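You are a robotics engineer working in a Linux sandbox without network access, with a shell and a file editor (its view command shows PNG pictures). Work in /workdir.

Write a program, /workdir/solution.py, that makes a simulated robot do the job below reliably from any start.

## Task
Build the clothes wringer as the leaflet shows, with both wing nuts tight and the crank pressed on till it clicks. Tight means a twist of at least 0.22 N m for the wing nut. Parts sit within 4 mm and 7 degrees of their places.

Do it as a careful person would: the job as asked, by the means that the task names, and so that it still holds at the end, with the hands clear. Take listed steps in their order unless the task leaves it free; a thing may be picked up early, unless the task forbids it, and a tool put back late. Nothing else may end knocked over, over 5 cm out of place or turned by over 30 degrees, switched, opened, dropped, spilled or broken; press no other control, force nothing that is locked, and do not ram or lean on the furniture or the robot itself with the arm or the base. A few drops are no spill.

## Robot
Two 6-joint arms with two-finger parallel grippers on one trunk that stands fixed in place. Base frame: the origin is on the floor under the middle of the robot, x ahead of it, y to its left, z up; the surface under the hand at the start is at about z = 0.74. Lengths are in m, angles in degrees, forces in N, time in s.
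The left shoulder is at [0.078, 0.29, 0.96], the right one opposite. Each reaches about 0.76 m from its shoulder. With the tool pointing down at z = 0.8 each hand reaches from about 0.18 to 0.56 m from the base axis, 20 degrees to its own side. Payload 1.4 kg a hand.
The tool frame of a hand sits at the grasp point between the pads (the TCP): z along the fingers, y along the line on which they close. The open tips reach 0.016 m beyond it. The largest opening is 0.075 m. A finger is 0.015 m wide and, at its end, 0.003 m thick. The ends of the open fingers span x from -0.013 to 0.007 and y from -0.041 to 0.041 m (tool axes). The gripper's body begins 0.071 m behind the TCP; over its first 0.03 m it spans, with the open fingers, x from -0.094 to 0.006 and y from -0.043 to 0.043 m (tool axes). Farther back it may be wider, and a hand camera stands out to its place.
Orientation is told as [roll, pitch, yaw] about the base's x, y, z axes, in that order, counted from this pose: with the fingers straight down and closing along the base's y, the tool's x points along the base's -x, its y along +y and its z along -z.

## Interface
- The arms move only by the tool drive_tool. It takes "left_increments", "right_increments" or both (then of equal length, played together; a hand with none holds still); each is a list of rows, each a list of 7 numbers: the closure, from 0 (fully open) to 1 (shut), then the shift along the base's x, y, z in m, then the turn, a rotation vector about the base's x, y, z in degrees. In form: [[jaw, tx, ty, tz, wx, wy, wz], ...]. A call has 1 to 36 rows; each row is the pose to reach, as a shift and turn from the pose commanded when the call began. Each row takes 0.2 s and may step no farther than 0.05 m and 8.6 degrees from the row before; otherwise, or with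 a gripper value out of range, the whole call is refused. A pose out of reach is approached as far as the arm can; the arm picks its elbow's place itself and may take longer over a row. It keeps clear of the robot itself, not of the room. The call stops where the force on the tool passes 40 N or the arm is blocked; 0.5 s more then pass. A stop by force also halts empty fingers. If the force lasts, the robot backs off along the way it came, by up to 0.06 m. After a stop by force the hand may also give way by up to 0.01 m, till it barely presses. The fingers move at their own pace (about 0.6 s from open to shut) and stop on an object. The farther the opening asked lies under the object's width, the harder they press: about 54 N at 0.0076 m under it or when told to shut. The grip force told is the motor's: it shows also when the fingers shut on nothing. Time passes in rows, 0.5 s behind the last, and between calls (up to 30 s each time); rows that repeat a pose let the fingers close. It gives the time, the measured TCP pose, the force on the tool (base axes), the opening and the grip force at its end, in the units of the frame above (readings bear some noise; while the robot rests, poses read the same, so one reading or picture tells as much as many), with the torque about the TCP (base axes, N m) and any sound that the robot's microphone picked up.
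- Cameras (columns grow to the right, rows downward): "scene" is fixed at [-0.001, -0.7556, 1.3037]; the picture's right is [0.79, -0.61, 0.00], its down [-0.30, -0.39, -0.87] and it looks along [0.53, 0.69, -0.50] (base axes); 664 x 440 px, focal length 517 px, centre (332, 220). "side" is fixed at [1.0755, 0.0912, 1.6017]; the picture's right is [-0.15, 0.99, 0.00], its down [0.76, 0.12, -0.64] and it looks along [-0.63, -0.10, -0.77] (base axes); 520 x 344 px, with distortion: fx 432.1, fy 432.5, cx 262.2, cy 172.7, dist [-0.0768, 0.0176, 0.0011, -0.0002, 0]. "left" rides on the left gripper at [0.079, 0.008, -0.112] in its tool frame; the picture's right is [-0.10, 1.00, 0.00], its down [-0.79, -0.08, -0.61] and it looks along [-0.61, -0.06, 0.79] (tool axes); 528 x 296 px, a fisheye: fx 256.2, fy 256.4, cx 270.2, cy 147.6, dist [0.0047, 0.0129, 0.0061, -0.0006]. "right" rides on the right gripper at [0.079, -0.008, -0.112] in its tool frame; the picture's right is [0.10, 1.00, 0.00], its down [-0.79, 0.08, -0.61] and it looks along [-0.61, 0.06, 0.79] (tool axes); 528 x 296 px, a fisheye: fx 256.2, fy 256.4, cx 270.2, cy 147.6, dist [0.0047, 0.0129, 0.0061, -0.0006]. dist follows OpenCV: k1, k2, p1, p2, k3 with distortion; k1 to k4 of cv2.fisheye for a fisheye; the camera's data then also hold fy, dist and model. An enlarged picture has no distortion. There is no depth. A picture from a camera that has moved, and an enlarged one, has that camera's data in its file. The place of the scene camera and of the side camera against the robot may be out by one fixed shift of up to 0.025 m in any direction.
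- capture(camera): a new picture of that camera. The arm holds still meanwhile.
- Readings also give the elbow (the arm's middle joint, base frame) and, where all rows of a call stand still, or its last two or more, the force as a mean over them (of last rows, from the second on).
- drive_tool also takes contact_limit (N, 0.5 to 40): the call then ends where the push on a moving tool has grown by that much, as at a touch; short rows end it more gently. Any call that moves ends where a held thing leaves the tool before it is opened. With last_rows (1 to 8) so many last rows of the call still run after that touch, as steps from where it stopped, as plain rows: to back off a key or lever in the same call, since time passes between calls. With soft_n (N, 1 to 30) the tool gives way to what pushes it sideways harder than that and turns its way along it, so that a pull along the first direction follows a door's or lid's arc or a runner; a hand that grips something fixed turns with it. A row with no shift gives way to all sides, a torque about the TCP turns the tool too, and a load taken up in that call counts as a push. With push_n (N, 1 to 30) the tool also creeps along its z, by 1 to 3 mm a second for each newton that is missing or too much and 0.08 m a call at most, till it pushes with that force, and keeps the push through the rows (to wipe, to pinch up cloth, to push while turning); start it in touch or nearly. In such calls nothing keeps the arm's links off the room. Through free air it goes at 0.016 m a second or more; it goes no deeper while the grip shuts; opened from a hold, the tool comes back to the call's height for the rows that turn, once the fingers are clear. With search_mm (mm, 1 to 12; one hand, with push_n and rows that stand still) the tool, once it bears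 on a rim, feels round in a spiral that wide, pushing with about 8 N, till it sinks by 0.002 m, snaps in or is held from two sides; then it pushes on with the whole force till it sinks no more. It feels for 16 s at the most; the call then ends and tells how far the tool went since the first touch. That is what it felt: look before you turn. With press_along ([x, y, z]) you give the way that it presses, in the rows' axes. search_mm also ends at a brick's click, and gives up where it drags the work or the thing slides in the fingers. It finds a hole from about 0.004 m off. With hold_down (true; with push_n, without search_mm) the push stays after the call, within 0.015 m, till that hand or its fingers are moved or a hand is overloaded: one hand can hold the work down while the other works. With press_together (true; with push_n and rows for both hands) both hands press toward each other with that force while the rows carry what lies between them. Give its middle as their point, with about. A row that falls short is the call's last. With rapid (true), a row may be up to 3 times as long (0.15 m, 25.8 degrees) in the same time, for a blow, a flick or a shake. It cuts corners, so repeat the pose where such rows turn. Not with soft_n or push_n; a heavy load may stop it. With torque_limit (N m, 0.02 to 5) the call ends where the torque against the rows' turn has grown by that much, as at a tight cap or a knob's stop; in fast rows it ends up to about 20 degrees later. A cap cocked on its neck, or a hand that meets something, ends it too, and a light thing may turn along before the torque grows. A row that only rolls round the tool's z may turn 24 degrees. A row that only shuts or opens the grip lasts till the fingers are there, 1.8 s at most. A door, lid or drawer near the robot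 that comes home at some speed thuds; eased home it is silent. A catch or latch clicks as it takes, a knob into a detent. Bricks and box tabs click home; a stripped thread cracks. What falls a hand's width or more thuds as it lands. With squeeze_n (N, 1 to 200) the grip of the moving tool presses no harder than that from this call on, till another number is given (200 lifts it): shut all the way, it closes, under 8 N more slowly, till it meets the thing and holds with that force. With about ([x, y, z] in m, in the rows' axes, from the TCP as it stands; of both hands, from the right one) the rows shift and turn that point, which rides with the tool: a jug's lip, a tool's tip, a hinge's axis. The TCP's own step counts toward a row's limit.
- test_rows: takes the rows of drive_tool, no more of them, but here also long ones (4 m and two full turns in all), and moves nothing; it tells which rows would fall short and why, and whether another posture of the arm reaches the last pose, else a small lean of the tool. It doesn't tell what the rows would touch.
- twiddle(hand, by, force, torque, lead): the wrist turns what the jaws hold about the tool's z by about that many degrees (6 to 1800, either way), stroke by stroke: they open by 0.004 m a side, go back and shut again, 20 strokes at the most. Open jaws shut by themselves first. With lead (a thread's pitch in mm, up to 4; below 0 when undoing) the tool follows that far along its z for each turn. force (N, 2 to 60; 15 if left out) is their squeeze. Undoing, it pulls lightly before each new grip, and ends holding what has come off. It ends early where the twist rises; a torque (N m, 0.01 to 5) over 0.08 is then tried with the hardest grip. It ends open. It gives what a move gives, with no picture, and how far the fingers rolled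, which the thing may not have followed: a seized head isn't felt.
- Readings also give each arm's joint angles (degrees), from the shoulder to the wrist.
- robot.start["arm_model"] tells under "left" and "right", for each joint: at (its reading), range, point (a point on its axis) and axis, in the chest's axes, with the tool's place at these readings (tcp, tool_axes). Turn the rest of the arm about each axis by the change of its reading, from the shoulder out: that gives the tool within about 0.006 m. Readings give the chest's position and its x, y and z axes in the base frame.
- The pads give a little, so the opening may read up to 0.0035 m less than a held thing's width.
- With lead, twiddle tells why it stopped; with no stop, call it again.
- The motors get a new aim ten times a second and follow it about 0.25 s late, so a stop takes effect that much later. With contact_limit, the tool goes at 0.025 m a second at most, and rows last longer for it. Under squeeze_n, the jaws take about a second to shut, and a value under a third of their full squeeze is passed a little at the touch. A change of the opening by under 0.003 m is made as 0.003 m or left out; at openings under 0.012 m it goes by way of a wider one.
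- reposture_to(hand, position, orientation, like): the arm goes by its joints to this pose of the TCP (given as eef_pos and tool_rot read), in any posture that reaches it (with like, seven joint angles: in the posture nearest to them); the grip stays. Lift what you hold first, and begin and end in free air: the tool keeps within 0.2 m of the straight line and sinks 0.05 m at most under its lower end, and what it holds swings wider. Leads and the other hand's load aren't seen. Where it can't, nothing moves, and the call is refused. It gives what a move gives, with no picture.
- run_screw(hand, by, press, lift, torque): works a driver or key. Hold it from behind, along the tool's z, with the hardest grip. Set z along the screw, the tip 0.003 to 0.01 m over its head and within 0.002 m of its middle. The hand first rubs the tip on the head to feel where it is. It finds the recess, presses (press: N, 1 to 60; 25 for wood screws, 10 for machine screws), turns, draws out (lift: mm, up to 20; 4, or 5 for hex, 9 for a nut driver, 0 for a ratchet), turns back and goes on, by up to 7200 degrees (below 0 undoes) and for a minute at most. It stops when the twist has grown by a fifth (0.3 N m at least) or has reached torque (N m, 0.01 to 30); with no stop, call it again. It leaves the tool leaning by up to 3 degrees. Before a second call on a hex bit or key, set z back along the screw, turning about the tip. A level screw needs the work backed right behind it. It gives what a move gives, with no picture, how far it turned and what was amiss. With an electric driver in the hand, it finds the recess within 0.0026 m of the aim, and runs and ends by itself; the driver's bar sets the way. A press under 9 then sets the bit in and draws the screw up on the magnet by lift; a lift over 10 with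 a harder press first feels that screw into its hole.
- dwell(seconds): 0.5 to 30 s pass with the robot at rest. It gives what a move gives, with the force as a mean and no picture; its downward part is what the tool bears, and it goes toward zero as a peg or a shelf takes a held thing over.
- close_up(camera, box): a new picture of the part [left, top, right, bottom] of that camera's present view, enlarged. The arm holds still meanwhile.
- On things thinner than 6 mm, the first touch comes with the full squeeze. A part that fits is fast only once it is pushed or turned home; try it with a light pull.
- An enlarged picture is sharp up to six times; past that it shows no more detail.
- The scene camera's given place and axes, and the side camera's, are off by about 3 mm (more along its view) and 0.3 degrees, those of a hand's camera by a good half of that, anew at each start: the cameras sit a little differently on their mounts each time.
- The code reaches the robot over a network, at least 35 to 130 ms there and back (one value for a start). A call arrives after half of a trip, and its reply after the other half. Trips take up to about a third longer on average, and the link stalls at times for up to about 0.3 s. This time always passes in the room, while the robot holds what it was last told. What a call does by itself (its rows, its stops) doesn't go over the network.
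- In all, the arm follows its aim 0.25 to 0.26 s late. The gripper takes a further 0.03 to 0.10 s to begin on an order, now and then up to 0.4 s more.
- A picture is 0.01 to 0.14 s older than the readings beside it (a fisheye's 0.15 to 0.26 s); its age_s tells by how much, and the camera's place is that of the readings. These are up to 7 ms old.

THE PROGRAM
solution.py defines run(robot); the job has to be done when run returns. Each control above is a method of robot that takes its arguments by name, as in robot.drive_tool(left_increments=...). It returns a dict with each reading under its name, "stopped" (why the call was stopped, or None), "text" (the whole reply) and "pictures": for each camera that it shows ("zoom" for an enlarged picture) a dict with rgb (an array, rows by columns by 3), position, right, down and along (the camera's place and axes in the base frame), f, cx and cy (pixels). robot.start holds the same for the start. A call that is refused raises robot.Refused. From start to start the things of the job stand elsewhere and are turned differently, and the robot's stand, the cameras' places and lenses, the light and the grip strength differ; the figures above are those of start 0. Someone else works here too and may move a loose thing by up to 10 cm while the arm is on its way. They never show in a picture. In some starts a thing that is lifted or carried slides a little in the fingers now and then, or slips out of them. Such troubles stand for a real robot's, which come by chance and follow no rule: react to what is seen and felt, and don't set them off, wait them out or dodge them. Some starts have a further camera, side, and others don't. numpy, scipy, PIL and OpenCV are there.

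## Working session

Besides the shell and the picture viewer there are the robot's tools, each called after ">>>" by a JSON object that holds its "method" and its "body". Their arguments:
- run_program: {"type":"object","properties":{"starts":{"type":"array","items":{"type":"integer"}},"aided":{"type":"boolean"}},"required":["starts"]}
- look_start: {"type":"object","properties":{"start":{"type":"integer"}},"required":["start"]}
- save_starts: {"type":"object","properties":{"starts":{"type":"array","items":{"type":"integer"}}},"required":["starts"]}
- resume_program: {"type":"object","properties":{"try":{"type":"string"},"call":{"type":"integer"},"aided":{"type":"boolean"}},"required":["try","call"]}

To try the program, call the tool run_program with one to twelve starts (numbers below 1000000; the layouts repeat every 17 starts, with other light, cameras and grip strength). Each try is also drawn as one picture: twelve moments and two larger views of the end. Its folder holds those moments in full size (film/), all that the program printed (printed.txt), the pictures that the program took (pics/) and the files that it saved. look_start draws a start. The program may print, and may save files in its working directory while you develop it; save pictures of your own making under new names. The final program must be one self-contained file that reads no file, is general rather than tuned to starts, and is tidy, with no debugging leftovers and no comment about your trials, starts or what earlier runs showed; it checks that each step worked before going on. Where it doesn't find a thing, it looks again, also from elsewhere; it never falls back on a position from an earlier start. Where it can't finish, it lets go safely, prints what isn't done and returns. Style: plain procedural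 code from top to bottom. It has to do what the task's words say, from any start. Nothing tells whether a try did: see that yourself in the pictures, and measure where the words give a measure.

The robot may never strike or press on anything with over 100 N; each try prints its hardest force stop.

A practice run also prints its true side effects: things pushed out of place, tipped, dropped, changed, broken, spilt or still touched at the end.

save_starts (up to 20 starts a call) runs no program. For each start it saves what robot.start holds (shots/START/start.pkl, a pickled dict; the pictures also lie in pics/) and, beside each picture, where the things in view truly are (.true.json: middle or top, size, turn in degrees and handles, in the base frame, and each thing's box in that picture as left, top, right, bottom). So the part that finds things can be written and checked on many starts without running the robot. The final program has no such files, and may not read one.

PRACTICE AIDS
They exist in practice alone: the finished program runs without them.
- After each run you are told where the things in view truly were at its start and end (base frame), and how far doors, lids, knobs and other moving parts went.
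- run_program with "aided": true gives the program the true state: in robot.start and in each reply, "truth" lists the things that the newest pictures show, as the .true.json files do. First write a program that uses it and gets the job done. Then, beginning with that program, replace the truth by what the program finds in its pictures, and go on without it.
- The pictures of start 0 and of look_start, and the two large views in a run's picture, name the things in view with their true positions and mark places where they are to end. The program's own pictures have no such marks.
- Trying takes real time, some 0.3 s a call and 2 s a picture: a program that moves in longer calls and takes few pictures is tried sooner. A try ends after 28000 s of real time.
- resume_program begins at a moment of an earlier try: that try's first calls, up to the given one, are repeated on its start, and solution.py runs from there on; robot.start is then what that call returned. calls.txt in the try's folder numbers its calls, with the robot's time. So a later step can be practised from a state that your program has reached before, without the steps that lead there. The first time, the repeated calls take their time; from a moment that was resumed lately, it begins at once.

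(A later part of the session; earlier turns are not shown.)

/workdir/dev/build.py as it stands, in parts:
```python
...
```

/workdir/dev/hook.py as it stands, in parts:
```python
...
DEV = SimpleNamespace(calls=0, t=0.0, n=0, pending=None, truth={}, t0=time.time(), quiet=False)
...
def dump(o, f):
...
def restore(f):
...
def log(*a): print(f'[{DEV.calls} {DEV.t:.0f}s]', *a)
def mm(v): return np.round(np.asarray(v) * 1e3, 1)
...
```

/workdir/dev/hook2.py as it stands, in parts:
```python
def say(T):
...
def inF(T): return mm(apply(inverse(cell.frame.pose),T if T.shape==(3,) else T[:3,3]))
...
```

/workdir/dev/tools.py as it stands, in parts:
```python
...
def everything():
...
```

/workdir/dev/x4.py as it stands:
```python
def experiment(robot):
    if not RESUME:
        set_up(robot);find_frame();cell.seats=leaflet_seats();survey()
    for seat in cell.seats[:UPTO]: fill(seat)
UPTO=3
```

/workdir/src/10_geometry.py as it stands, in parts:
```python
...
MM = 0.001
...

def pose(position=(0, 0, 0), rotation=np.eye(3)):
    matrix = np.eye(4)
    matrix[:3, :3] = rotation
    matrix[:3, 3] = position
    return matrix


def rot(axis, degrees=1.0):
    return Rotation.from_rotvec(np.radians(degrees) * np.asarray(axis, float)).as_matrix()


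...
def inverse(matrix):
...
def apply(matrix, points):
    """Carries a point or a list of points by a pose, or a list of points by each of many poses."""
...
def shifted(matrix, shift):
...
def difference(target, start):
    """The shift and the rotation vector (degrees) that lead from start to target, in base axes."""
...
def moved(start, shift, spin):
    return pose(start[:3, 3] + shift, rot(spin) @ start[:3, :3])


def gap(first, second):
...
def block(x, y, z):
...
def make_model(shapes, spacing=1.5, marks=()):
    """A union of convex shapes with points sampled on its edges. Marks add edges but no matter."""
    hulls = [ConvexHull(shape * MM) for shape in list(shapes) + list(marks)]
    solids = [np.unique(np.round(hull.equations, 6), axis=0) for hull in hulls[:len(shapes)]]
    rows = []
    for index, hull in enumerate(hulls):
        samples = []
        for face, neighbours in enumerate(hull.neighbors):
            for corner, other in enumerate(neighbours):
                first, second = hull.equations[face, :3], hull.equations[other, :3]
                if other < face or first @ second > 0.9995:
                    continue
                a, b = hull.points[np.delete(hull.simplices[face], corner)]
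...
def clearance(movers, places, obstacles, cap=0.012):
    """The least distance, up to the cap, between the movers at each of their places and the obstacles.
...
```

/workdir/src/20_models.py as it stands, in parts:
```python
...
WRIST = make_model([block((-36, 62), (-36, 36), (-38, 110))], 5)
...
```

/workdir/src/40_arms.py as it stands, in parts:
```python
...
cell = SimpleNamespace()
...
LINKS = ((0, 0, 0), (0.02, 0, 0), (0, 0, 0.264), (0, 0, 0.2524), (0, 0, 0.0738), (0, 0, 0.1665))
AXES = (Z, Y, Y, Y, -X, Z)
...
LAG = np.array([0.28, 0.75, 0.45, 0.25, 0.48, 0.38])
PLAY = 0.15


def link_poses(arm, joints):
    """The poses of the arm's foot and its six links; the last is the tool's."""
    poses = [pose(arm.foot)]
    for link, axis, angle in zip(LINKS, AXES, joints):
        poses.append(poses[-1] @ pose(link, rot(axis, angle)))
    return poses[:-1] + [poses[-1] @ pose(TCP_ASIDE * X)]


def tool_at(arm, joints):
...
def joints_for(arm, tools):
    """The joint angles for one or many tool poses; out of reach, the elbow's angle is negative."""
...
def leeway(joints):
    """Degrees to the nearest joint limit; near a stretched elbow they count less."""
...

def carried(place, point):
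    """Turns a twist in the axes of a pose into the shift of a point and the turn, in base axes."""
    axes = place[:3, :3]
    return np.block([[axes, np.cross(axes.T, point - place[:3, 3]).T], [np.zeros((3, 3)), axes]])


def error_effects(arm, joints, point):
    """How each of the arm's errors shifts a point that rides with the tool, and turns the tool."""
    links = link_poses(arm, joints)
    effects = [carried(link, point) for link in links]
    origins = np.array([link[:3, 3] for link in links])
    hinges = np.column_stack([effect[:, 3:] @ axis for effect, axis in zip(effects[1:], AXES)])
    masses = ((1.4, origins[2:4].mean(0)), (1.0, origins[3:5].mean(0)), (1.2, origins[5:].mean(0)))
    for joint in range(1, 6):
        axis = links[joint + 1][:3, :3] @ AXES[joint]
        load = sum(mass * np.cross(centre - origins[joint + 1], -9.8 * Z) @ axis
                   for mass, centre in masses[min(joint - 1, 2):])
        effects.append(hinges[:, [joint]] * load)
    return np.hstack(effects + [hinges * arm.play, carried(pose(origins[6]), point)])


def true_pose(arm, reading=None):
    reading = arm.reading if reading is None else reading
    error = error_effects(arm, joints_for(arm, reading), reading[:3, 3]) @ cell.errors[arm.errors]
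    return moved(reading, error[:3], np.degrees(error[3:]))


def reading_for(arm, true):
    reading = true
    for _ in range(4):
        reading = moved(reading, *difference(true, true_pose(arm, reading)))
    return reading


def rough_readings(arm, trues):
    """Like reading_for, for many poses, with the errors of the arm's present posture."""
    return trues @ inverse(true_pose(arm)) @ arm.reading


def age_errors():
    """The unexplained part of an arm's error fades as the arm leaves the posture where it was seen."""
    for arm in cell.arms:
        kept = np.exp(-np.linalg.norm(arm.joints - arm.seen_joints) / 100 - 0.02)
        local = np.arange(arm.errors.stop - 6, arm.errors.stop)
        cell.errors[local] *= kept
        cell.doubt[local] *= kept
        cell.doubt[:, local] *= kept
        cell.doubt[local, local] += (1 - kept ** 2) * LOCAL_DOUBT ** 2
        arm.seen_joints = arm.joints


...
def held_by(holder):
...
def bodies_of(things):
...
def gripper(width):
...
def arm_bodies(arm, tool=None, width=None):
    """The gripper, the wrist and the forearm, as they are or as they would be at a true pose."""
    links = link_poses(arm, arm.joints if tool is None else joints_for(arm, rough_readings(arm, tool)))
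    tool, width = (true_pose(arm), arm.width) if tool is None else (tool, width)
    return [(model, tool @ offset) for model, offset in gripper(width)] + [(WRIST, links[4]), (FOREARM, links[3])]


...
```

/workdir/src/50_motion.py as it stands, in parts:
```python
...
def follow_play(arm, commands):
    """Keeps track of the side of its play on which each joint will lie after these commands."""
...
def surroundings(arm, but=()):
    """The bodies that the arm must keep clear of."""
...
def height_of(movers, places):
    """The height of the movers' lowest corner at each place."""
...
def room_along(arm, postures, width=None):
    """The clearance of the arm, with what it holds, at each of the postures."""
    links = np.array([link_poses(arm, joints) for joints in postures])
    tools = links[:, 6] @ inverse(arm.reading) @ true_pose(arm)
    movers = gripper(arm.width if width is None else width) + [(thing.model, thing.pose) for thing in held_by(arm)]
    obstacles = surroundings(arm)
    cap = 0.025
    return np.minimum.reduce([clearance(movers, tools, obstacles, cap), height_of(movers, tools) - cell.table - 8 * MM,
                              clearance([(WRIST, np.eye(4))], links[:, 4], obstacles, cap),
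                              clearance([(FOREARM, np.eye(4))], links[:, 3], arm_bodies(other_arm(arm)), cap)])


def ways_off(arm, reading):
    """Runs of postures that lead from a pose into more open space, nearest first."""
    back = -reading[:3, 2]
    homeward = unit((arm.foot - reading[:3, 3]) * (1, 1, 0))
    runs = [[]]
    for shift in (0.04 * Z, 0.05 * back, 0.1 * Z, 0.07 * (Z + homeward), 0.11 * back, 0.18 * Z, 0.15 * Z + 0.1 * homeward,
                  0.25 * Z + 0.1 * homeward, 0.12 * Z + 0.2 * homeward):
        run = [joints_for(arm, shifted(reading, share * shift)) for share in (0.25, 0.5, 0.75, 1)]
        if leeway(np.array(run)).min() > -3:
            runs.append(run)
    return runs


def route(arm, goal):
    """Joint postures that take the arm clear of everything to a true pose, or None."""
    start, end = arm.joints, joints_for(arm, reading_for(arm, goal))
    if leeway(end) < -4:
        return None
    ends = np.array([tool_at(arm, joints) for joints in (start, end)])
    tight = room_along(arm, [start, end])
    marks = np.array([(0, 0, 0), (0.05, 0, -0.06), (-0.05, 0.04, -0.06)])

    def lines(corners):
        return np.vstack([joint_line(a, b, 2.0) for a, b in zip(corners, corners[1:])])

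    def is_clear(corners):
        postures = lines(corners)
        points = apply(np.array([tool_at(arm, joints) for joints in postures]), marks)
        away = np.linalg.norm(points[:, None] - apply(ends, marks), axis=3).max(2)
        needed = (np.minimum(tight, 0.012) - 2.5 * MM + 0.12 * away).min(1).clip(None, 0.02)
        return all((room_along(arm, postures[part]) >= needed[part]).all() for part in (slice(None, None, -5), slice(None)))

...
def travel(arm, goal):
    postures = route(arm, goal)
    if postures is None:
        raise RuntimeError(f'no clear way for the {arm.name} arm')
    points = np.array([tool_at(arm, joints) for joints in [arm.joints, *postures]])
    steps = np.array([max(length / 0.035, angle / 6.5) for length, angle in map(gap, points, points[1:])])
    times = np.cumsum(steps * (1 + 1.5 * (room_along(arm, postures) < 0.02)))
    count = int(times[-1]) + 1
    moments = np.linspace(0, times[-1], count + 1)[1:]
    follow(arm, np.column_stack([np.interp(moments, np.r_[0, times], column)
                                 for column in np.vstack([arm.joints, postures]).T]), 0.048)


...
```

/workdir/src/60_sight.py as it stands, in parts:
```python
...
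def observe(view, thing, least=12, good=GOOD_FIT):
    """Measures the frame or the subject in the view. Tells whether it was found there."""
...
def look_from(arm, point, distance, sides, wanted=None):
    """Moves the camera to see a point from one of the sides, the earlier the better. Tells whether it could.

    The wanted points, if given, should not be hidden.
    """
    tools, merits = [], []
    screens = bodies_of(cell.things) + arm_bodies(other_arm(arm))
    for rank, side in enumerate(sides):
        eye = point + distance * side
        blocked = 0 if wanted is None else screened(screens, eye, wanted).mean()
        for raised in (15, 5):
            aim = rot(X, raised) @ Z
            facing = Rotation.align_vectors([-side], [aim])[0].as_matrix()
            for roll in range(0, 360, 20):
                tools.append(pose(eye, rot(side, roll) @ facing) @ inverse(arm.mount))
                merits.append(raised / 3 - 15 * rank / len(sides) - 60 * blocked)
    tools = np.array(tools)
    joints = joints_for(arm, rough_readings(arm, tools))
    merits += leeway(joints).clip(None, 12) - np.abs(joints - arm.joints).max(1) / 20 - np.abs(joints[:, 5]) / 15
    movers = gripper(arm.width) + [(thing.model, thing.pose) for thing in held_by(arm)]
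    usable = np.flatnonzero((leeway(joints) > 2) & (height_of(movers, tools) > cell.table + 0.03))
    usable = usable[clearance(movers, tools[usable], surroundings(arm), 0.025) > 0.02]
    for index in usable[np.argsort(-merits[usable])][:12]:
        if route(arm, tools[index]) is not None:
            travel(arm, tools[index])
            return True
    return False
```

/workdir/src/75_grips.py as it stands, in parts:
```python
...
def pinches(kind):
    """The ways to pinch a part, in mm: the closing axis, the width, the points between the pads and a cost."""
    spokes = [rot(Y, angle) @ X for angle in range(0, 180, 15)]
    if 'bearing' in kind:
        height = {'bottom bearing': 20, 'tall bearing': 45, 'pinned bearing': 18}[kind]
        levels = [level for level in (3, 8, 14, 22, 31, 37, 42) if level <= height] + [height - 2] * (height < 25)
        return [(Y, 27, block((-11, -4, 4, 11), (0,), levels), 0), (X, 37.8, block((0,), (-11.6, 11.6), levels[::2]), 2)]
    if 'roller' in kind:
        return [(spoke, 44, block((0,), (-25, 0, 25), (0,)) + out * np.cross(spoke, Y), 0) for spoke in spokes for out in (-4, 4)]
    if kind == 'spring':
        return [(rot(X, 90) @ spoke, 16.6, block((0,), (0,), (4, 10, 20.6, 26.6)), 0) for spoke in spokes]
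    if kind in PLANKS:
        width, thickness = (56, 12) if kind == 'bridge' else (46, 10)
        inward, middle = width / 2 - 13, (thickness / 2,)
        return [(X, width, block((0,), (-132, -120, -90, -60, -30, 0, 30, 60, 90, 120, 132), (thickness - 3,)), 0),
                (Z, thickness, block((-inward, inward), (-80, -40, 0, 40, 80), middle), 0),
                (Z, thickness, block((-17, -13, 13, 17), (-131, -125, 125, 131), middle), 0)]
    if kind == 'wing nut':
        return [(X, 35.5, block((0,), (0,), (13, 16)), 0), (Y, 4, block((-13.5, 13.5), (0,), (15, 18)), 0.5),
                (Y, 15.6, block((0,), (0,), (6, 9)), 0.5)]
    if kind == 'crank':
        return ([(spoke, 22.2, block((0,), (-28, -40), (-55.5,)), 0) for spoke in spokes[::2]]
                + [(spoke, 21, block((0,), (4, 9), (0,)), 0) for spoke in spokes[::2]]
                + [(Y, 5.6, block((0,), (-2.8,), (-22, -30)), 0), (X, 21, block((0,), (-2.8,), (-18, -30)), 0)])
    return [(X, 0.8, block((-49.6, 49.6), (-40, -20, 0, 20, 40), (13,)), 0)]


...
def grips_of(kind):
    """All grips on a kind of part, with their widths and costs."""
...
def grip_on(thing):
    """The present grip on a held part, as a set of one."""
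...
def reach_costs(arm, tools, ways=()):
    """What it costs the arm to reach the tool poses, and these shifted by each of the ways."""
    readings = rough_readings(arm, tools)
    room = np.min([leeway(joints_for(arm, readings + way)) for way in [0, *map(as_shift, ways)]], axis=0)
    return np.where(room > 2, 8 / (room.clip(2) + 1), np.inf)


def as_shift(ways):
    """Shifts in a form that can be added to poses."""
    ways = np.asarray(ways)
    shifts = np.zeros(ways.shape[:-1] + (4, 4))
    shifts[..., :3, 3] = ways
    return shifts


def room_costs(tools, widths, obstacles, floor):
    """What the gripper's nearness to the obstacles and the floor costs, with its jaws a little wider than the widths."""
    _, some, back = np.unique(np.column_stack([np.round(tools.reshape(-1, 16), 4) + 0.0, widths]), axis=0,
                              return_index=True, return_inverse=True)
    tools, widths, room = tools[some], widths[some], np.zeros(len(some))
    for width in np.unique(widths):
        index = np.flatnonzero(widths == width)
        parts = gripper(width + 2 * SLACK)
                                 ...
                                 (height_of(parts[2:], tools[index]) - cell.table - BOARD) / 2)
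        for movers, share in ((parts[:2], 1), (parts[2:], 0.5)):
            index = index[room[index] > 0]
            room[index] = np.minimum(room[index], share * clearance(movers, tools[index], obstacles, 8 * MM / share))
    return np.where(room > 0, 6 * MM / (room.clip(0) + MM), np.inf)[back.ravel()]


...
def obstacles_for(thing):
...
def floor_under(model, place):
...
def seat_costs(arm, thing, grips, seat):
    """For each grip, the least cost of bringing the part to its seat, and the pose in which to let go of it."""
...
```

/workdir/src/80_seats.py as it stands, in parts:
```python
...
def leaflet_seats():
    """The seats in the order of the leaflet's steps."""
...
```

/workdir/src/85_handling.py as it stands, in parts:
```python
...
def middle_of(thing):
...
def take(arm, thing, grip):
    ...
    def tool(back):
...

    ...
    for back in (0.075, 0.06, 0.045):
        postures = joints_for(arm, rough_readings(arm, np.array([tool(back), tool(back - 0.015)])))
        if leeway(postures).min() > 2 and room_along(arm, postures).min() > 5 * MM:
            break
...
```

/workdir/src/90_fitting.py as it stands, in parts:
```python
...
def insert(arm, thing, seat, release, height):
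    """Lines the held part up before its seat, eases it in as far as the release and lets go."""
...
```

```bash
cd /workdir && d=$(ls -d runs/* | tail -1); echo $d; cat $d/out.txt; head -50 runs/012_start0/calls.txt | tail -14 | cut -c1-150
```

```text
runs/013_start0
[40 98s] TAKE r drip pan [  -1.  -237.    18.7] w1 tilt1 yaw126 [49.6 40.  13. ]
[43 103s]  fit r drip pan 0.85 n333 [-0.4 -1.7  0.4] [-0.4 -0.5  0. ]
[45 105s]  fit r drip pan 0.81 n369 [ 0.2 -1.8  0.5] [-0.5  0.1 -0.1]
[48 109s]  took 2.5 [ 0.   0.9 -3.3] [0.3 0.  0. ]
[50 111s]  fit r drip pan 0.78 n320 [ 1.3  0.8 -3.6] [-2.1  0.3  0. ]
[50 111s] INSERT r drip pan [ 0.  0. 10.] h1 tilt18 yaw1
Traceback (most recent call last):
  File "solution.py", line 1992, in run
    globals().get('experiment', _run)(robot)
    ~~~~~~~~~~~~~~~~~~~~~~~~~~~~~~~~~^^^^^^^
  File "solution.py", line 2013, in experiment
    for seat in cell.seats[:UPTO]: fill(seat)
                                   ~~~~^^^^^^
  File "solution.py", line 1969, in g
    r = f(*a, **k)
  File "solution.py", line 1910, in fill
    carry_on(held[0], seat)
    ~~~~~~~~^^^^^^^^^^^^^^^
  File "solution.py", line 1828, in carry_on
    return insert(arm, thing, seat, inverse(cell.frame.pose) @ release[0], release[2])
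  File "solution.py", line 1969, in g
    r = f(*a, **k)
  File "solution.py", line 1880, in insert
    travel(arm, tool_at_level(hover + 0.014))
    ~~~~~~^^^^^^^^^^^^^^^^^^^^^^^^^^^^^^^^^^^
  File "solution.py", line 905, in travel
    raise RuntimeError(f'no clear way for the {arm.name} arm')
RuntimeError: no clear way for the right arm
[50 111s] END wall 67 cpu 3
37 90.9 s close_up
38 93.8 s drive_tool
39 93.9 s close_up
40 100.9 s drive_tool
41 102.1 s drive_tool
42 105.9 s drive_tool
43 106.1 s close_up
44 108.4 s drive_tool
45 108.5 s close_up
46 110.4 s drive_tool
47 111.6 s drive_tool
48 112.6 s drive_tool
49 114.2 s drive_tool
50 114.3 s close_up
```

```bash
cd /workdir && python3 - <<'E'
p='src/50_motion.py';s=open(p).read()
s=s.replace('''def route(arm, goal):
    """Joint postures that take the arm clear of everything to a true pose, or None."""
''','''def route(arm, goal, berth=0.02):
    """Joint postures that take the arm to a true pose, clear of everything by the berth except near the ends, or None."""
''').replace(".min(1).clip(None, 0.02)",".min(1).clip(None, berth)")
s=s.replace('''    postures = route(arm, goal)
    if postures is None:
        raise RuntimeError(f'no clear way for the {arm.name} arm')
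''','''    for berth in (0.02, 0.012, 0.006):
        postures = route(arm, goal, berth)
        if postures is not None:
            break
    else:
        raise RuntimeError(f'no clear way for the {arm.name} arm')
''')
open(p,'w').write(s)
E
python3 dev/build.py x4.py 012:39
```

```text
/workdir/runs/012_start0/st/ck0039.pkl
```

>>> {"method": "resume_program", "body": {"try": "012_start0", "call": 39}}

```text
start 0: the program ran to its end; ended at 110 s after 10 calls; force stops 0; side effects: wr pan is still touched; picture: runs/014_start0/film.png
truly, at the start (base frame, m): wringer frame middle [0.555, 0.01, 0.843], turned -90.0 degrees; drip pan middle [0.555, -0.227, 0.759], turned 0.0 degrees; bottom bearing middle [0.428, 0.01, 0.758], turned 2.0 degrees; tall bearing middle [0.423, 0.156, 0.77], turned -90.0 degrees; pinned bearing middle [0.423, 0.098, 0.764], turned -90.0 degrees; coil spring middle [0.357, 0.084, 0.763], turned -55.0 degrees; feed board middle [0.495, 0.385, 0.761], turned 0.0 degrees; bottom bearing middle [0.334, 0.04, 0.758], turned -77.0 degrees; tall bearing middle [0.401, -0.138, 0.77], turned -56.0 degrees; pinned bearing middle [0.423, -0.078, 0.764], turned -90.0 degrees; coil spring middle [0.321, -0.039, 0.755], turned 87.0 degrees; feed board middle [0.495, -0.418, 0.761], turned 0.0 degrees; grey roller middle [0.493, 0.226, 0.77], turned -90.0 degrees; cream roller middle [0.495, 0.306, 0.77], turned -90.0 degrees; red bridge middle [0.537, -0.35, 0.762], turned -1.0 degrees; wing nut middle [0.36, 0.151, 0.756], turned -177.0 degrees
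truly, at the end (base frame, m): wringer frame middle [0.555, 0.01, 0.843], turned -90.0 degrees; drip pan middle [0.554, -0.229, 0.787], turned 0.0 degrees; bottom bearing middle [0.428, 0.01, 0.758], turned 2.0 degrees; tall bearing middle [0.423, 0.156, 0.77], turned -90.0 degrees; pinned bearing middle [0.423, 0.098, 0.764], turned -90.0 degrees; coil spring middle [0.357, 0.084, 0.763], turned -55.0 degrees; feed board middle [0.495, 0.385, 0.761], turned 0.0 degrees; bottom bearing middle [0.334, 0.04, 0.758], turned -77.0 degrees; tall bearing middle [0.401, -0.138, 0.77], turned -56.0 degrees; pinned bearing middle [0.423, -0.078, 0.764], turned -90.0 degrees; coil spring middle [0.321, -0.039, 0.755], turned 87.0 degrees; feed board middle [0.495, -0.418, 0.761], turned 0.0 degrees; grey roller middle [0.493, 0.226, 0.77], turned -90.0 degrees; cream roller middle [0.495, 0.306, 0.77], turned -90.0 degrees; red bridge middle [0.537, -0.35, 0.762], turned -1.0 degrees; wing nut middle [0.36, 0.151, 0.756], turned -177.0 degrees
```

```bash
cd /workdir && cat > dev/lg.sh <<'E'
#!/bin/bash
# lg.sh [run] [pattern to drop]
d=$(ls -d /workdir/runs/${1}* | tail -1); echo $d; grep -v -E '^\s+(~|\^|r = f|File "solution.py", line [0-9]+, in (g|run|experiment)$|globals)' $d/out.txt | grep -v -E "${2:-XXXX}" | sed -E 's/ +/ /g; s/\[ /[/g; s/ \]/]/g; s/File "solution.py", //'
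E
chmod +x dev/lg.sh; dev/lg.sh
```

```text
/workdir/runs/014_start0
[40 98s] TAKE r drip pan [-1. -237. 18.7] w1 tilt1 yaw126 [49.6 40. 13.]
[43 103s] fit r drip pan 0.84 n332 [-0.9 -1.4 0.1] [-0.4 -0.5 -0.]
[45 105s] fit r drip pan 0.80 n371 [-0.1 -2.3 -0.4] [-0.4 0.2 -0.2]
[47 108s] took 2.8 [0. -0.6 -0.4] [0.2 0. 0.]
[49 110s] fit r drip pan 0.80 n322 [1.6 0.8 -1.3] [-2. 0.1 0.]
[49 110s] INSERT r drip pan [0. 0. 10.] h1 tilt18 yaw0
Traceback (most recent call last):
RuntimeError: no clear way for the right arm
[49 110s] END wall 16 cpu 4
```

```bash
cd /workdir && cat > dev/fake.py <<'E'
# fake.py CKFILE [first last] : kinematic dry run of the planner from a checkpoint
import sys;sys.path.insert(0,'/workdir/dev')
from tools import *
g=everything();globals().update(g)
def f_drive(arm,commands,pace=.04,**o):
    motor=arm.joints;n=0
    for a,b in zip([arm.command]+list(commands),commands):
        l,an=gap(a,b);n+=int(max(l/pace,an/min(7.5,400*pace)))+1
    for j in joints_for(arm,np.array(commands))-arm.sag: motor=motor.clip(j-LAG,j+LAG)
    follow_play(arm,commands);arm.command=commands[-1]
    if leeway(motor)<-1: log('  !! leeway',motor)
    arm.joints=motor;arm.reading=tool_at(arm,motor);arm.width=arm.opening if arm.opening>0 else FK.width
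    DEV.calls+=1;DEV.t+=.2*n+.7
FK=SimpleNamespace(width=0)
g['drive']=f_drive
def f_snap(arm,*a): DEV.calls+=1;DEV.t+=.5;return SimpleNamespace(arm=arm)
g['snap']=f_snap;g['observe']=lambda *a,**k:True;g['checkpoint']=lambda t:log('==',t,f'cpu {time.process_time():.0f}')
g['more_hooks']()
_t=g['take']
def f_take(arm,thing,grip,*a,**k): FK.width=grip.widths[0];return _t(arm,thing,grip,*a,**k)
g['take']=f_take
if __name__=='__main__':
    f=sys.argv[1];f=f if '/' in f else f'/workdir/ck/{f}.pkl'
    restore(f);cell.seats=leaflet_seats()
    a,b=(map(int,sys.argv[2:4]) if len(sys.argv)>3 else (0,17))
    for k,seat in enumerate(cell.seats[:b]):
        if k<a:
            th=[t for t in held_by(None) if t.kind==seat.kind][0];th.holder,th.pose,seat.part=cell.frame,seat.place,th
        else:
            try: g['fill'](seat)
            except Exception: traceback.print_exc(limit=-3,file=sys.stdout);dump(dict(cell=vars(cell)),'/tmp/fail.pkl');break
E
mkdir -p ck; cp runs/012_start0/st/ck0039.pkl ck/0.pkl; for s in 2 6 7 8 9 15; do cp /tmp/det$s.pkl ck/$s.pkl; done
cat > /tmp/d.py <<'E'
import sys;sys.path.insert(0,'/workdir/dev')
from tools import *
g=everything();globals().update(g)
restore('runs/014_start0/st/0049.pkl')
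seat=cell.seats[0];arm=cell.arms[1];th=held_by(arm)[0]
(d,),(r,)=seat_costs(arm,th,grip_on(th),seat);print(d)
T=shifted(r[0],.021*Z)@inverse(th.pose)
for dz in (0,.02,.04,.07,.1,.15,.2):
    j=joints_for(arm,reading_for(arm,shifted(T,dz*Z)));print(j,leeway(j),room_along(arm,[j])*1e3)
print(arm.joints,room_along(arm,[arm.joints]))
E
python3 /tmp/d.py
```

```text
inf
[ 28.33 104.86 -45.12 120.28   1.88 120.24] -49.11782987022427 [-4.54]
[ 28.31 103.7  -46.54 122.86   1.89 120.22] -50.54446569958192 [-11.28]
[ 28.29 102.74 -48.32 125.61   1.9  120.19] -52.315667051429266 [-7.22]
[ 28.24 101.65 -51.62 130.01   1.92 120.13] -55.61862641546887 [1.75]
[ 28.19 101.01 -55.7  134.75   1.94 120.06] -59.697142630627795 [13.14]
[ 28.06 100.93 -64.22 143.38   1.97 119.91] -68.218711205816 [25.]
[ 27.9  102.12 -74.9  152.91   2.   119.7 ] -78.89611212890871 [25.]
[12.4  67.02 28.36 85.79  2.27 14.6 ] [0.01]
```

```bash
cd /workdir && cat > /tmp/d.py <<'E'
import sys;sys.path.insert(0,'/workdir/dev')
from tools import *
g=everything();globals().update(g)
v=restore('runs/014_start0/st/0049.pkl')['views'][0]
seat=cell.seats[0];arm=cell.arms[1];th=held_by(arm)[0];observe(v,th)
(d,),(r,)=seat_costs(arm,th,grip_on(th),seat);print(d)
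T=shifted(r[0],.021*Z)@inverse(th.pose)
for dz in (-.02,0,.02,.04,.07,.1,.15,.2):
    j=joints_for(arm,reading_for(arm,shifted(T,dz*Z)));print(j,leeway(j),room_along(arm,[j])*1e3,[round(1e3*clearance([b],shifted(T,dz*Z)[None],surroundings(arm),.03)[0]) for b in gripper(arm.width)+[(th.model,th.pose)]])
print(arm.joints,room_along(arm,[arm.joints]))
E
python3 /tmp/d.py; for s in 0 2; do python3 dev/fake.py $s 0 3 | grep -v measured | cut -c1-150; done
```

```text
4.6542449882568615
[ 37.71  57.9   53.78  53.93  -9.13 -51.82] 19.888383522235245 [-2.42] [3, 4, 30, 27, 2]
[ 37.71  56.    52.63  56.99  -9.11 -51.8 ] 19.31360692015725 [9.05] [21, 21, 30, 30, 11]
[ 37.72  54.36  51.02  60.25  -9.1  -51.78] 18.50987097517708 [8.87] [30, 30, 30, 30, 11]
[ 37.73  52.99  48.92  63.72  -9.09 -51.75] 17.460604984306734 [8.9] [30, 30, 30, 30, 11]
[ 37.74  51.52  44.73  69.38  -9.06 -51.72] 15.366421636284311 [9.32] [30, 30, 30, 30, 11]
[ 37.76  50.94  39.    75.72  -9.03 -51.69] 12.498101187331322 [9.73] [30, 30, 30, 30, 15]
[ 37.8   53.27  23.28  89.1   -8.98 -51.64] 4.640448961109842 [12.86] [30, 30, 30, 30, 17]
[ 37.81  62.49  -5.6  108.77  -8.88 -51.67] -9.801986458030802 [25.] [30, 30, 30, 30, 30]
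[12.4  67.02 28.36 85.79  2.27 14.6 ] [0.01]
[1 3s] TAKE r drip pan [  -1.  -237.    18.7] w1 tilt1 yaw126 [49.6 40.  13. ]
[8 14s]  took 0.8 [ 0. -0. -0.] [-0.  0.  0.]
[10 16s] INSERT r drip pan [ 0.  0. 10.] h1 tilt10 yaw0
Traceback (most recent call last):
  File "/workdir/dev/hook.py", line 56, in g
    r = f(*a, **k)
  File "/workdir/src/90_fitting.py", line 52, in insert
    travel(arm, tool_at_level(hover + 0.014))
    ~~~~~~^^^^^^^^^^^^^^^^^^^^^^^^^^^^^^^^^^^
  File "/workdir/src/50_motion.py", line 166, in travel
    raise RuntimeError(f'no clear way for the {arm.name} arm')
RuntimeError: no clear way for the right arm
Traceback (most recent call last):
  File "/workdir/dev/hook.py", line 56, in g
    r = f(*a, **k)
  File "/workdir/src/90_fitting.py", line 84, in fill
    thing, arm, grip = choose_pick([thing for thing in held_by(None) if thing.kind == seat.kind], seat)
                       ~~~~~~~~~~~^^^^^^^^^^^^^^^^^^^^^^^^^^^^^^^^^^^^^^^^^^^^^^^^^^^^^^^^^^^^^^^^^^^^^
  File "/workdir/src/75_grips.py", line 263, in choose_pick
    raise RuntimeError(f'no grip on the {seat.kind} is in reach')
RuntimeError: no grip on the drip pan is in reach
```

```bash
cd /workdir && cat > /tmp/d.py <<'E'
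import sys;sys.path.insert(0,'/workdir/dev')
from tools import *
g=everything();globals().update(g)
restore('ck/2.pkl')
for t in cell.things: print(t.kind,inF(middle_of(t)),difference(t.pose,np.eye(4))[1])
th=[t for t in cell.things if t.kind=='drip pan'][0];G=grips_of(th.kind);arm=cell.arms[1]
T=th.pose@G.poses;rc=reach_costs(arm,T,(-.045*T[:,:3,2],.04*Z));print(len(T),(rc<1e9).sum())
ro=room_costs(T,G.widths,obstacles_for(th),floor_under(th.model,th.pose));print((ro<1e9).sum(),floor_under(th.model,th.pose),cell.table)
for k in np.flatnonzero(rc<1e9)[::3]: print(say(T[k]),mm(G.poses[k,:3,3]),ro[k],mm(height_of(gripper(.007)[:2],T[k:k+1])-cell.table))
E
python3 /tmp/d.py
```

```text
frame [  0.   -0.  102.9] [-0.01  0.   -1.12]
parts board [-166.9    1.5   -0.3] [-0.11 -1.12 -1.42]
drip pan [  -5.  -238.9   19.9] [ 0.02  0.9  88.83]
grey roller [-61.7 218.   28.9] [  0.01  -0.02 -90.77]
crank [-179.1 -237.5   17.7] [-70.12 -66.12 -69.16]
cream roller [-59.7 298.   28.7] [ 0.09  0.1  89.11]
bridge [ -61.2 -349.4   22.1] [-0.22 -0.12 88.53]
feed board [-60.5 377.3  21.1] [-0.31 -0.28 89.17]
feed board [ -60.8 -433.3   21.2] [-0.53 -0.37 88.76]
bottom bearing [-241.3   18.7   14.2] [-16.39 -20.28 109.45]
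bottom bearing [-121.6  -18.4   16.3] [-0.05  0.13 32.06]
pinned bearing [-225.4  -89.6   24. ] [-0.02  0.29 71.48]
pinned bearing [-133.6  -90.3   21.8] [ 0.37  0.05 -0.65]
tall bearing [-115.   114.3   28.4] [ 0.15  0.24 93.65]
spring [-223.2  -29.3   23.2] [ 0.89 -0.32 90.46]
tall bearing [-133.9 -148.1   29.2] [-0.32  0.11 -1.23]
spring [-181.5  -34.8   20.8] [ -4.19   0.49 -69.76]
wing nut [-187.   103.5   13.9] [ 39.58 102.31 102.28]
wing nut [-221.  -139.3   14.7] [92.13  5.81  6.26]
80 0
65 0.7478732059707757 0.7402944568007986
```

```bash
cd /workdir && python3 - <<'E'
p='src/75_grips.py';s=open(p).read()
s=s.replace("block((-49.6, 49.6), (-40, -20, 0, 20, 40), (13,))","block((-49.6, 49.6), (-60, -40, -20, 0, 20, 40, 60), (13, 16))")
open(p,'w').write(s)
p='src/50_motion.py';s=open(p).read()
s=s.replace('''0.18 * Z, 0.15 * Z + 0.1 * homeward,
                  0.25 * Z + 0.1 * homeward, 0.12 * Z + 0.2 * homeward):''','''0.18 * Z, 0.05 * Z - 0.12 * X,
                  0.1 * Z - 0.18 * X, 0.15 * Z + 0.1 * homeward, 0.25 * Z + 0.1 * homeward, 0.12 * Z + 0.2 * homeward):''')
open(p,'w').write(s)
E
cat >> /tmp/d.py <<'E'
print(sorted({round(np.degrees(np.arctan2(p[1,2],-p[2,2]))) for p in G.poses}))
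E
python3 /tmp/d.py | tail -22; for s in 0 2; do python3 dev/fake.py $s 0 3 | grep -v measured | cut -c1-150; done
```

```text
tilt59 yaw-2 [-49.6 -13.4  18.6] inf [14.2]
tilt29 yaw-2 [-49.6 -15.6  21.6] 0.6666666666666666 [13.8]
tilt59 yaw-2 [-49.6   6.6  18.6] inf [14.5]
tilt29 yaw-2 [-49.6   4.4  21.6] 0.6666666666666666 [14.]
tilt59 yaw-2 [-49.6  26.6  18.6] inf [14.7]
tilt29 yaw-2 [-49.6  24.4  21.6] 0.6666666666666666 [14.2]
tilt59 yaw-2 [-49.6  46.6  18.6] inf [14.9]
tilt29 yaw-2 [-49.6  44.4  21.6] 0.6666666666666666 [14.4]
tilt59 yaw-2 [-49.6  66.6  18.6] inf [15.1]
tilt29 yaw-2 [-49.6  64.4  21.6] 0.6666666666666666 [14.6]
tilt49 yaw-2 [ 49.6 -54.   19.7] 1.4436270868593415 [12.3]
tilt29 yaw-2 [ 49.6 -35.6  21.6] 1.0645633043850895 [12.6]
tilt49 yaw-2 [ 49.6 -14.   19.7] 1.444915742240833 [12.7]
tilt69 yaw-1 [49.6  6.9 17.5] inf [14.3]
tilt39 yaw-2 [49.6  5.3 20.7] 1.447886019632979 [12.8]
tilt69 yaw-1 [49.6 26.9 17.5] inf [14.5]
tilt39 yaw-2 [49.6 25.3 20.7] 1.174019083771124 [13.]
tilt69 yaw-1 [49.6 46.9 17.5] inf [14.7]
tilt39 yaw-2 [49.6 45.3 20.7] 1.088915350857317 [13.2]
tilt59 yaw-2 [49.6 66.6 18.6] inf [14.1]
tilt29 yaw-2 [49.6 64.4 21.6] 1.0918476485760842 [13.6]
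[-70, -60, -50, -40, -30, -20, -10, 0, 10, 20, 30, 40, 50, 60, 70]
[1 3s] TAKE r drip pan [  -1.  -237.    18.7] w1 tilt20 yaw2 [49.6 60.  16. ]
[8 13s]  took 0.8 [ 0.  0. -0.] [-0.  0.  0.]
[10 15s] INSERT r drip pan [ 0.  0. 10.] h1 tilt20 yaw90
[26 40s]  ended at [ 0.  0. 10.] [  0.  -0. 180.]
[26 40s] == drip pan cpu 6
Traceback (most recent call last):
  File "/workdir/src/85_handling.py", line 87, in pick_up
    park(other_arm(arm))
    ~~~~^^^^^^^^^^^^^^^^
  File "/workdir/src/50_motion.py", line 182, in park
    travel(arm, rest_pose(arm))
    ~~~~~~^^^^^^^^^^^^^^^^^^^^^
  File "/workdir/src/50_motion.py", line 166, in travel
    raise RuntimeError(f'no clear way for the {arm.name} arm')
RuntimeError: no clear way for the right arm
[0 0s] TAKE r drip pan [  -5.  -238.9   19.9] w1 tilt19 yaw-3 [49.6 60.  16. ]
[7 10s]  took 0.8 [ 0.  0. -0.] [-0.  0.  0.]
[9 13s] INSERT r drip pan [ 0.  0. 10.] h1 tilt22 yaw63
Traceback (most recent call last):
  File "/workdir/dev/hook.py", line 56, in g
    r = f(*a, **k)
  File "/workdir/src/90_fitting.py", line 52, in insert
    travel(arm, tool_at_level(hover + 0.014))
    ~~~~~~^^^^^^^^^^^^^^^^^^^^^^^^^^^^^^^^^^^
  File "/workdir/src/50_motion.py", line 166, in travel
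    raise RuntimeError(f'no clear way for the {arm.name} arm')
RuntimeError: no clear way for the right arm
```

```bash
cd /workdir && cat > /tmp/d.py <<'E'
import sys;sys.path.insert(0,'/workdir/dev')
from tools import *
g=everything();globals().update(g)
restore('/tmp/fail.pkl');arm=cell.arms[1]
print(arm.joints,mm(arm.reading[:3,3]))
def det(j):
    T=tool_at(arm,j)@inverse(arm.reading)@true_pose(arm);L=link_poses(arm,j)
    return [round(1e3*clearance([b],T[None],surroundings(arm),.03)[0]) for b in gripper(arm.width)+[(t.model,t.pose) for t in held_by(arm)]]+[round(1e3*clearance([(WRIST,np.eye(4))],L[4][None],surroundings(arm),.03)[0])]
R=arm.reading
if held_by(arm):
    th=held_by(arm)[0];(d,),(r,)=seat_costs(arm,th,grip_on(th),cell.seats[0]);R=reading_for(arm,shifted(r[0],.021*Z)@inverse(th.pose))
print(det(joints_for(arm,R)))
for run in ways_off(arm,R)[1:]:
    print(mm(tool_at(arm,run[-1])[:3,3]-R[:3,3]),[det(j) for j in run])
t=time.time();room_along(arm,np.repeat(arm.joints[None],200,0));print(time.time()-t)
E
python3 /tmp/d.py; python3 dev/fake.py 0 0 3 >/dev/null;python3 /tmp/d.py
```

```text
[20.02 49.69 56.23 53.16 -4.32 21.84] [ 539.8 -121.3  821.8]
[28, 28, 24, 12, 1, 30]
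[ 0. -0. 40.] [[28, 30, 24, 11, 1, 30], [30, 30, 25, 11, 1, 30], [30, 30, 26, 13, 1, 30], [30, 30, 29, 13, 1, 30]]
[ -8.9 -19.2  45.3] [[28, 24, 20, 14, 6, 29], [27, 21, 17, 16, 8, 30], [26, 17, 14, 18, 11, 30], [25, 13, 12, 23, 10, 30]]
[-59.3 -37.2  70. ] [[30, 21, 17, 22, 8, 30], [29, 18, 12, 30, 9, 30], [28, 29, 16, 30, 3, 30], [30, 28, 30, 30, -6, 30]]
[-19.5 -42.2  99.7] [[27, 19, 16, 17, 9, 30], [25, 12, 11, 24, 9, 30], [23, 8, 13, 30, 0, 30], [21, 14, 27, 30, -6, 30]]
[-120.    0.   50.] [[30, 30, 24, 30, 2, 30], [30, 30, 30, 30, 2, 30], [30, 30, 30, 30, 3, 30], [30, 30, 30, 30, 10, 30]]
[-180.    0.  100.] [[30, 30, 28, 30, 2, 30], [30, 30, 30, 30, 4, 30], [30, 30, 30, 30, 29, 30], [30, 30, 30, 30, 30, 30]]
[-84.7 -53.2 150. ] [[30, 20, 17, 29, 10, 30], [30, 28, 19, 30, 4, 30], [30, 30, 30, 30, -4, 30], [30, 30, 30, 30, 15, 30]]
[-169.4 -106.3  120. ] [[22, 23, 15, 30, 4, 30], [29, 28, 30, 30, -3, 30], [30, 30, 30, 30, 22, 30], [30, 30, 30, 30, 30, 30]]
0.1005256175994873
[ 25.2   55.97  46.35  68.9   20.35 -61.49] [504.8 -66.8 810.3]
[14, 9, 6, 11, 10]
[ 0.  0. 40.] [[20, 8, 5, 11, 16], [23, 9, 5, 11, 26], [26, 9, 6, 11, 30], [28, 8, 6, 15, 30]]
[  0.9 -18.8  46.3] [[17, 5, 2, 10, 18], [17, 1, -3, 10, 28], [17, -3, -6, 15, 30], [17, -5, -9, 23, 30]]
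[  0.  -0. 100.] [[24, 8, 5, 11, 30], [28, 8, 9, 20, 30], [28, 14, 16, 30, 30], [28, 21, 26, 30, 30]]
[-62.  -32.5  70. ] [[16, 9, -2, 26, 26], [16, 16, 10, 30, 30], [25, 15, 23, 30, 30], [30, 29, 30, 30, 30]]
[  2.  -41.3 101.9] [[17, 0, -4, 10, 30], [17, -5, -6, 27, 30], [22, -2, 7, 30, 30], [24, 5, 25, 30, 30]]
[-120.    0.   50.] [[21, 18, 9, 30, 25], [3, 23, -3, 30, 30], [-4, 10, 0, 30, 30], [5, -1, 8, 30, 30]]
[-180.   -0.  100.] [[9, 25, 4, 30, 30], [-1, 10, 9, 30, 30], [7, 7, 12, 30, 30], [19, 18, 21, 30, 30]]
[-88.6 -46.4 150. ] [[20, 13, 1, 30, 30], [28, 28, 23, 30, 30], [30, 30, 30, 30, 30], [30, 30, 30, 30, 30]]
[-177.1  -92.9  120. ] [[21, 9, 8, 30, 30], [30, 30, 30, 30, 30], [30, 30, 30, 30, 30], [30, 30, 30, 30, 30]]
0.13909411430358887
```

```bash
cd /workdir && python3 - <<'E'
p='src/10_geometry.py';s=open(p).read()
s=s.replace('''    solids = [np.unique(np.round(hull.equations, 6), axis=0) for hull in hulls[:len(shapes)]]
''','''    solids = [np.unique(np.round(np.vstack([hull.equations, np.c_[np.eye(3), -hull.max_bound], np.c_[-np.eye(3), hull.min_bound]]), 6), axis=0)
              for hull in hulls[:len(shapes)]]
''')
open(p,'w').write(s)
p='src/50_motion.py';s=open(p).read()
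s=s.replace("for berth in (0.02, 0.012, 0.006):","for berth in (0.02, 0.012, 0.006, 0.002):")
open(p,'w').write(s)
p='src/75_grips.py';s=open(p).read()
s=s.replace('''        for movers, share in ((parts[:2], 1), (parts[2:], 0.5)):
            index = index[room[index] > 0]
            room[index] = np.minimum(room[index], share * clearance(movers, tools[index], obstacles, 8 * MM / share))
''','''        for movers, share, least in ((parts[:2], 1, 0), (parts[2:], 0.5, 4 * MM)):
            index = index[room[index] > 0]
            room[index] = np.minimum(room[index], share * (clearance(movers, tools[index], obstacles, 8 * MM / share + least) - least))
''')
open(p,'w').write(s)
E
python3 dev/fake.py 2 0 3 | tail -1; cat >> /tmp/d.py <<'E'
T=R@inverse(arm.reading)@true_pose(arm)
print([(t.kind,round(1e3*clearance([(th.model,th.pose)],T[None],bodies_of([t]),.03)[0])) for t in cell.things if t is not th],[clearance([(th.model,th.pose)],T[None],[f],.03) for f in cell.fixtures])
E
python3 /tmp/d.py | tail -2
```

```text
RuntimeError: no clear way for the right arm
0.08253884315490723
[('frame', 1), ('parts board', 30), ('grey roller', 30), ('crank', 30), ('cream roller', 30), ('bridge', 30), ('feed board', 30), ('feed board', 30), ('bottom bearing', 30), ('bottom bearing', 30), ('pinned bearing', 30), ('pinned bearing', 30), ('tall bearing', 30), ('spring', 30), ('tall bearing', 30), ('spring', 30), ('wing nut', 30), ('wing nut', 30)] [array([0.03]), array([0.03])]
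```

```bash
cd /workdir && cp -r src /tmp/src_old && python3 - <<'E'
p='src/10_geometry.py';s=open(p).read()
a=s.index('def pose(');b=s.index('def rot(')
s=s[:a]+'''def pose(position=(0, 0, 0), rotation=np.eye(3)):
    """One pose, or many from many positions or rotations."""
    matrix = np.zeros(np.broadcast_shapes(np.shape(position)[:-1], rotation.shape[:-2]) + (4, 4))
    matrix[..., :3, :3], matrix[..., :3, 3], matrix[..., 3, 3] = rotation, position, 1
    return matrix


'''+s[b:]
s=s.replace('''    return Rotation.from_rotvec(np.radians(degrees) * np.asarray(axis, float)).as_matrix()''','''    return Rotation.from_rotvec(np.radians(degrees)[..., None] * np.asarray(axis, float)).as_matrix()''')
s=s.replace("return pose(start[:3, 3] + shift, rot(spin) @ start[:3, :3])","return pose(start[..., :3, 3] + shift, rot(spin) @ start[..., :3, :3])")
open(p,'w').write(s)

p='src/40_arms.py';s=open(p).read()
s=s.replace('''    """The poses of the arm's foot and its six links; the last is the tool's."""
    poses = [pose(arm.foot)]
    for link, axis, angle in zip(LINKS, AXES, joints):''','''    """The poses of the arm's foot and its six links, for one posture or many; the last is the tool's."""
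    poses = [pose(arm.foot + 0 * joints[..., :3])]
    for link, axis, angle in zip(LINKS, AXES, joints.T):''')
a=s.index('def carried');b=s.index('def reading_for')
s=s[:a]+'''def carried(place, point):
    """Turns a twist in the axes of a pose into the shift of a point and the turn, in base axes."""
    axes = place[..., :3, :3]
    return np.block([[axes, np.cross(axes, (point - place[..., :3, 3])[..., None], axis=-2)], [0 * axes, axes]])


def error_effects(arm, joints, point):
    """How each of the arm's errors shifts a point that rides with the tool, and turns the tool."""
    links = link_poses(arm, joints)
    effects = [carried(link, point) for link in links]
    origins = np.array([link[..., :3, 3] for link in links])
    hinges = np.stack([effect[..., 3:] @ axis for effect, axis in zip(effects[1:], AXES)], -1)
    masses = ((1.4, origins[2:4].mean(0)), (1.0, origins[3:5].mean(0)), (1.2, origins[5:].mean(0)))
    for joint in range(1, 6):
        load = sum(mass * np.cross(centre - origins[joint + 1], -9.8 * Z) for mass, centre in masses[min(joint - 1, 2):])
        effects.append(hinges[..., [joint]] * (load * hinges[..., 3:, joint]).sum(-1)[..., None, None])
    return np.concatenate(effects + [hinges * arm.play, carried(pose(origins[6]), point)], -1)


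def true_pose(arm, reading=None):
    reading = arm.reading if reading is None else reading
    error = error_effects(arm, joints_for(arm, reading), reading[..., :3, 3]) @ cell.errors[arm.errors]
    return moved(reading, error[..., :3], np.degrees(error[..., 3:]))


'''+s[b:]
a=s.index('def rough_readings');b=s.index('def age_errors')
s=s[:a]+'''def postures_for(arm, trues):
    """The joint angles for many true poses, roughly: the arm's errors are taken for mere offsets of its joints."""
    return joints_for(arm, trues) + MIDDLING - joints_for(arm, true_pose(arm, tool_at(arm, MIDDLING)))


'''+s[b:]
s=s.replace("PLAY = 0.15\n","PLAY = 0.15\nMIDDLING = np.array([0, 25, 80, 45, 0, 0])\n")
s=s.replace("joints_for(arm, rough_readings(arm, tool))","postures_for(arm, tool)")
open(p,'w').write(s)

p='src/50_motion.py';s=open(p).read()
s=s.replace('''    links = np.array([link_poses(arm, joints) for joints in postures])
    tools = links[:, 6] @ inverse(arm.reading) @ true_pose(arm)
''','''    links = link_poses(arm, np.array(postures))
    tools = true_pose(arm, links[6])
''').replace("links[:, 4]","links[4]").replace("links[:, 3]","links[3]")
s=s.replace("apply(np.array([tool_at(arm, joints) for joints in postures]), marks)","apply(tool_at(arm, postures), marks)")
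s=s.replace("np.array([tool_at(arm, joints) for joints in (start, end)])","tool_at(arm, np.array([start, end]))")
s=s.replace("np.array([tool_at(arm, joints) for joints in [arm.joints, *postures]])","tool_at(arm, np.vstack([arm.joints, postures]))")
open(p,'w').write(s)
p='src/60_sight.py';s=open(p).read()
s=s.replace("joints_for(arm, rough_readings(arm, tools))","postures_for(arm, tools)");open(p,'w').write(s)
p='src/75_grips.py';s=open(p).read()
s=s.replace('''    readings = rough_readings(arm, tools)
    room = np.min([leeway(joints_for(arm, readings + way)) for way in [0, *map(as_shift, ways)]], axis=0)
''','''    room = np.min([leeway(postures_for(arm, pose(way) @ tools)) for way in [0 * Z, *ways]], axis=0)
''')
a=s.index('def as_shift');b=s.index('def room_costs');s=s[:a]+s[b:]
open(p,'w').write(s)
p='src/85_handling.py';s=open(p).read()
s=s.replace("joints_for(arm, rough_readings(arm, np.array([tool(back), tool(back - 0.015)])))","postures_for(arm, np.array([tool(back), tool(back - 0.015)]))");open(p,'w').write(s)
E
grep -n rough_read src/*; cat > /tmp/d2.py <<'E'
import sys;sys.path.insert(0,'/workdir/dev')
from tools import *
g=everything();globals().update(g)
restore('ck/0.pkl');rng=np.random.default_rng(0)
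for arm in cell.arms:
    J=rng.uniform([-40,0,30,0,-40,-100],[40,70,120,90,40,100],(300,6));R=tool_at(arm,J);T=true_pose(arm,R)
    print(np.abs(postures_for(arm,T)-J).mean(0),np.abs(joints_for(arm,T@inverse(true_pose(arm))@arm.reading)-J).mean(0),np.abs(T[5]-true_pose(arm,R[5])).max())
E
python3 /tmp/d2.py;for s in 0 2; do python3 dev/fake.py $s 0 3 | grep -v -E 'measured|took' | cut -c1-150; done
```

```text
[0.17 0.33 0.59 0.51 0.37 0.24] [0.37 1.02 1.92 2.92 1.18 0.71] 0.0
[0.15 0.28 0.44 0.42 0.3  0.18] [0.75 1.22 2.27 2.45 1.03 0.92] 0.0
[1 3s] TAKE r drip pan [  -1.  -237.    18.7] w1 tilt50 yaw1 [-49.6 -60.   16. ]
[10 15s] INSERT r drip pan [ 0.  0. 10.] h1 tilt53 yaw75
[26 39s]  ended at [-3.   0.  27.1] [-31.26  -0.   177.27]
[26 39s] == drip pan cpu 5
Traceback (most recent call last):
  File "/workdir/src/85_handling.py", line 87, in pick_up
    park(other_arm(arm))
    ~~~~^^^^^^^^^^^^^^^^
  File "/workdir/src/50_motion.py", line 182, in park
    travel(arm, rest_pose(arm))
    ~~~~~~^^^^^^^^^^^^^^^^^^^^^
  File "/workdir/src/50_motion.py", line 166, in travel
    raise RuntimeError(f'no clear way for the {arm.name} arm')
RuntimeError: no clear way for the right arm
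[0 0s] TAKE r drip pan [  -5.  -238.9   19.9] w1 tilt19 yaw-3 [49.6 60.  16. ]
[9 12s] INSERT r drip pan [ 0.  0. 10.] h1 tilt22 yaw63
[25 37s]  ended at [-0.8  0.  18.7] [-15.69  -0.   179.32]
[25 37s] == drip pan cpu 7
[26 43s] TAKE l bottom bearing [-121.6  -18.4   16.3] w27 tilt40 yaw32 [-11.   0.  18.]
[35 56s] INSERT l bottom bearing [  0. 126.  67.] h50 tilt40 yaw-1
[51 79s]  ended at [  0. 126.  67.] [ 0.  0. -0.]
[51 79s] == bottom bearing cpu 10
[52 83s] TAKE r bottom bearing [-241.3   18.7   14.2] w27 tilt43 yaw86 [-11.   0.  18.]
[61 97s] INSERT r bottom bearing [   0. -126.   67.] h40 tilt40 yaw-1
[77 124s]  ended at [   0. -126.   67.] [ 0.  0. -0.]
[77 124s] == bottom bearing cpu 12
```

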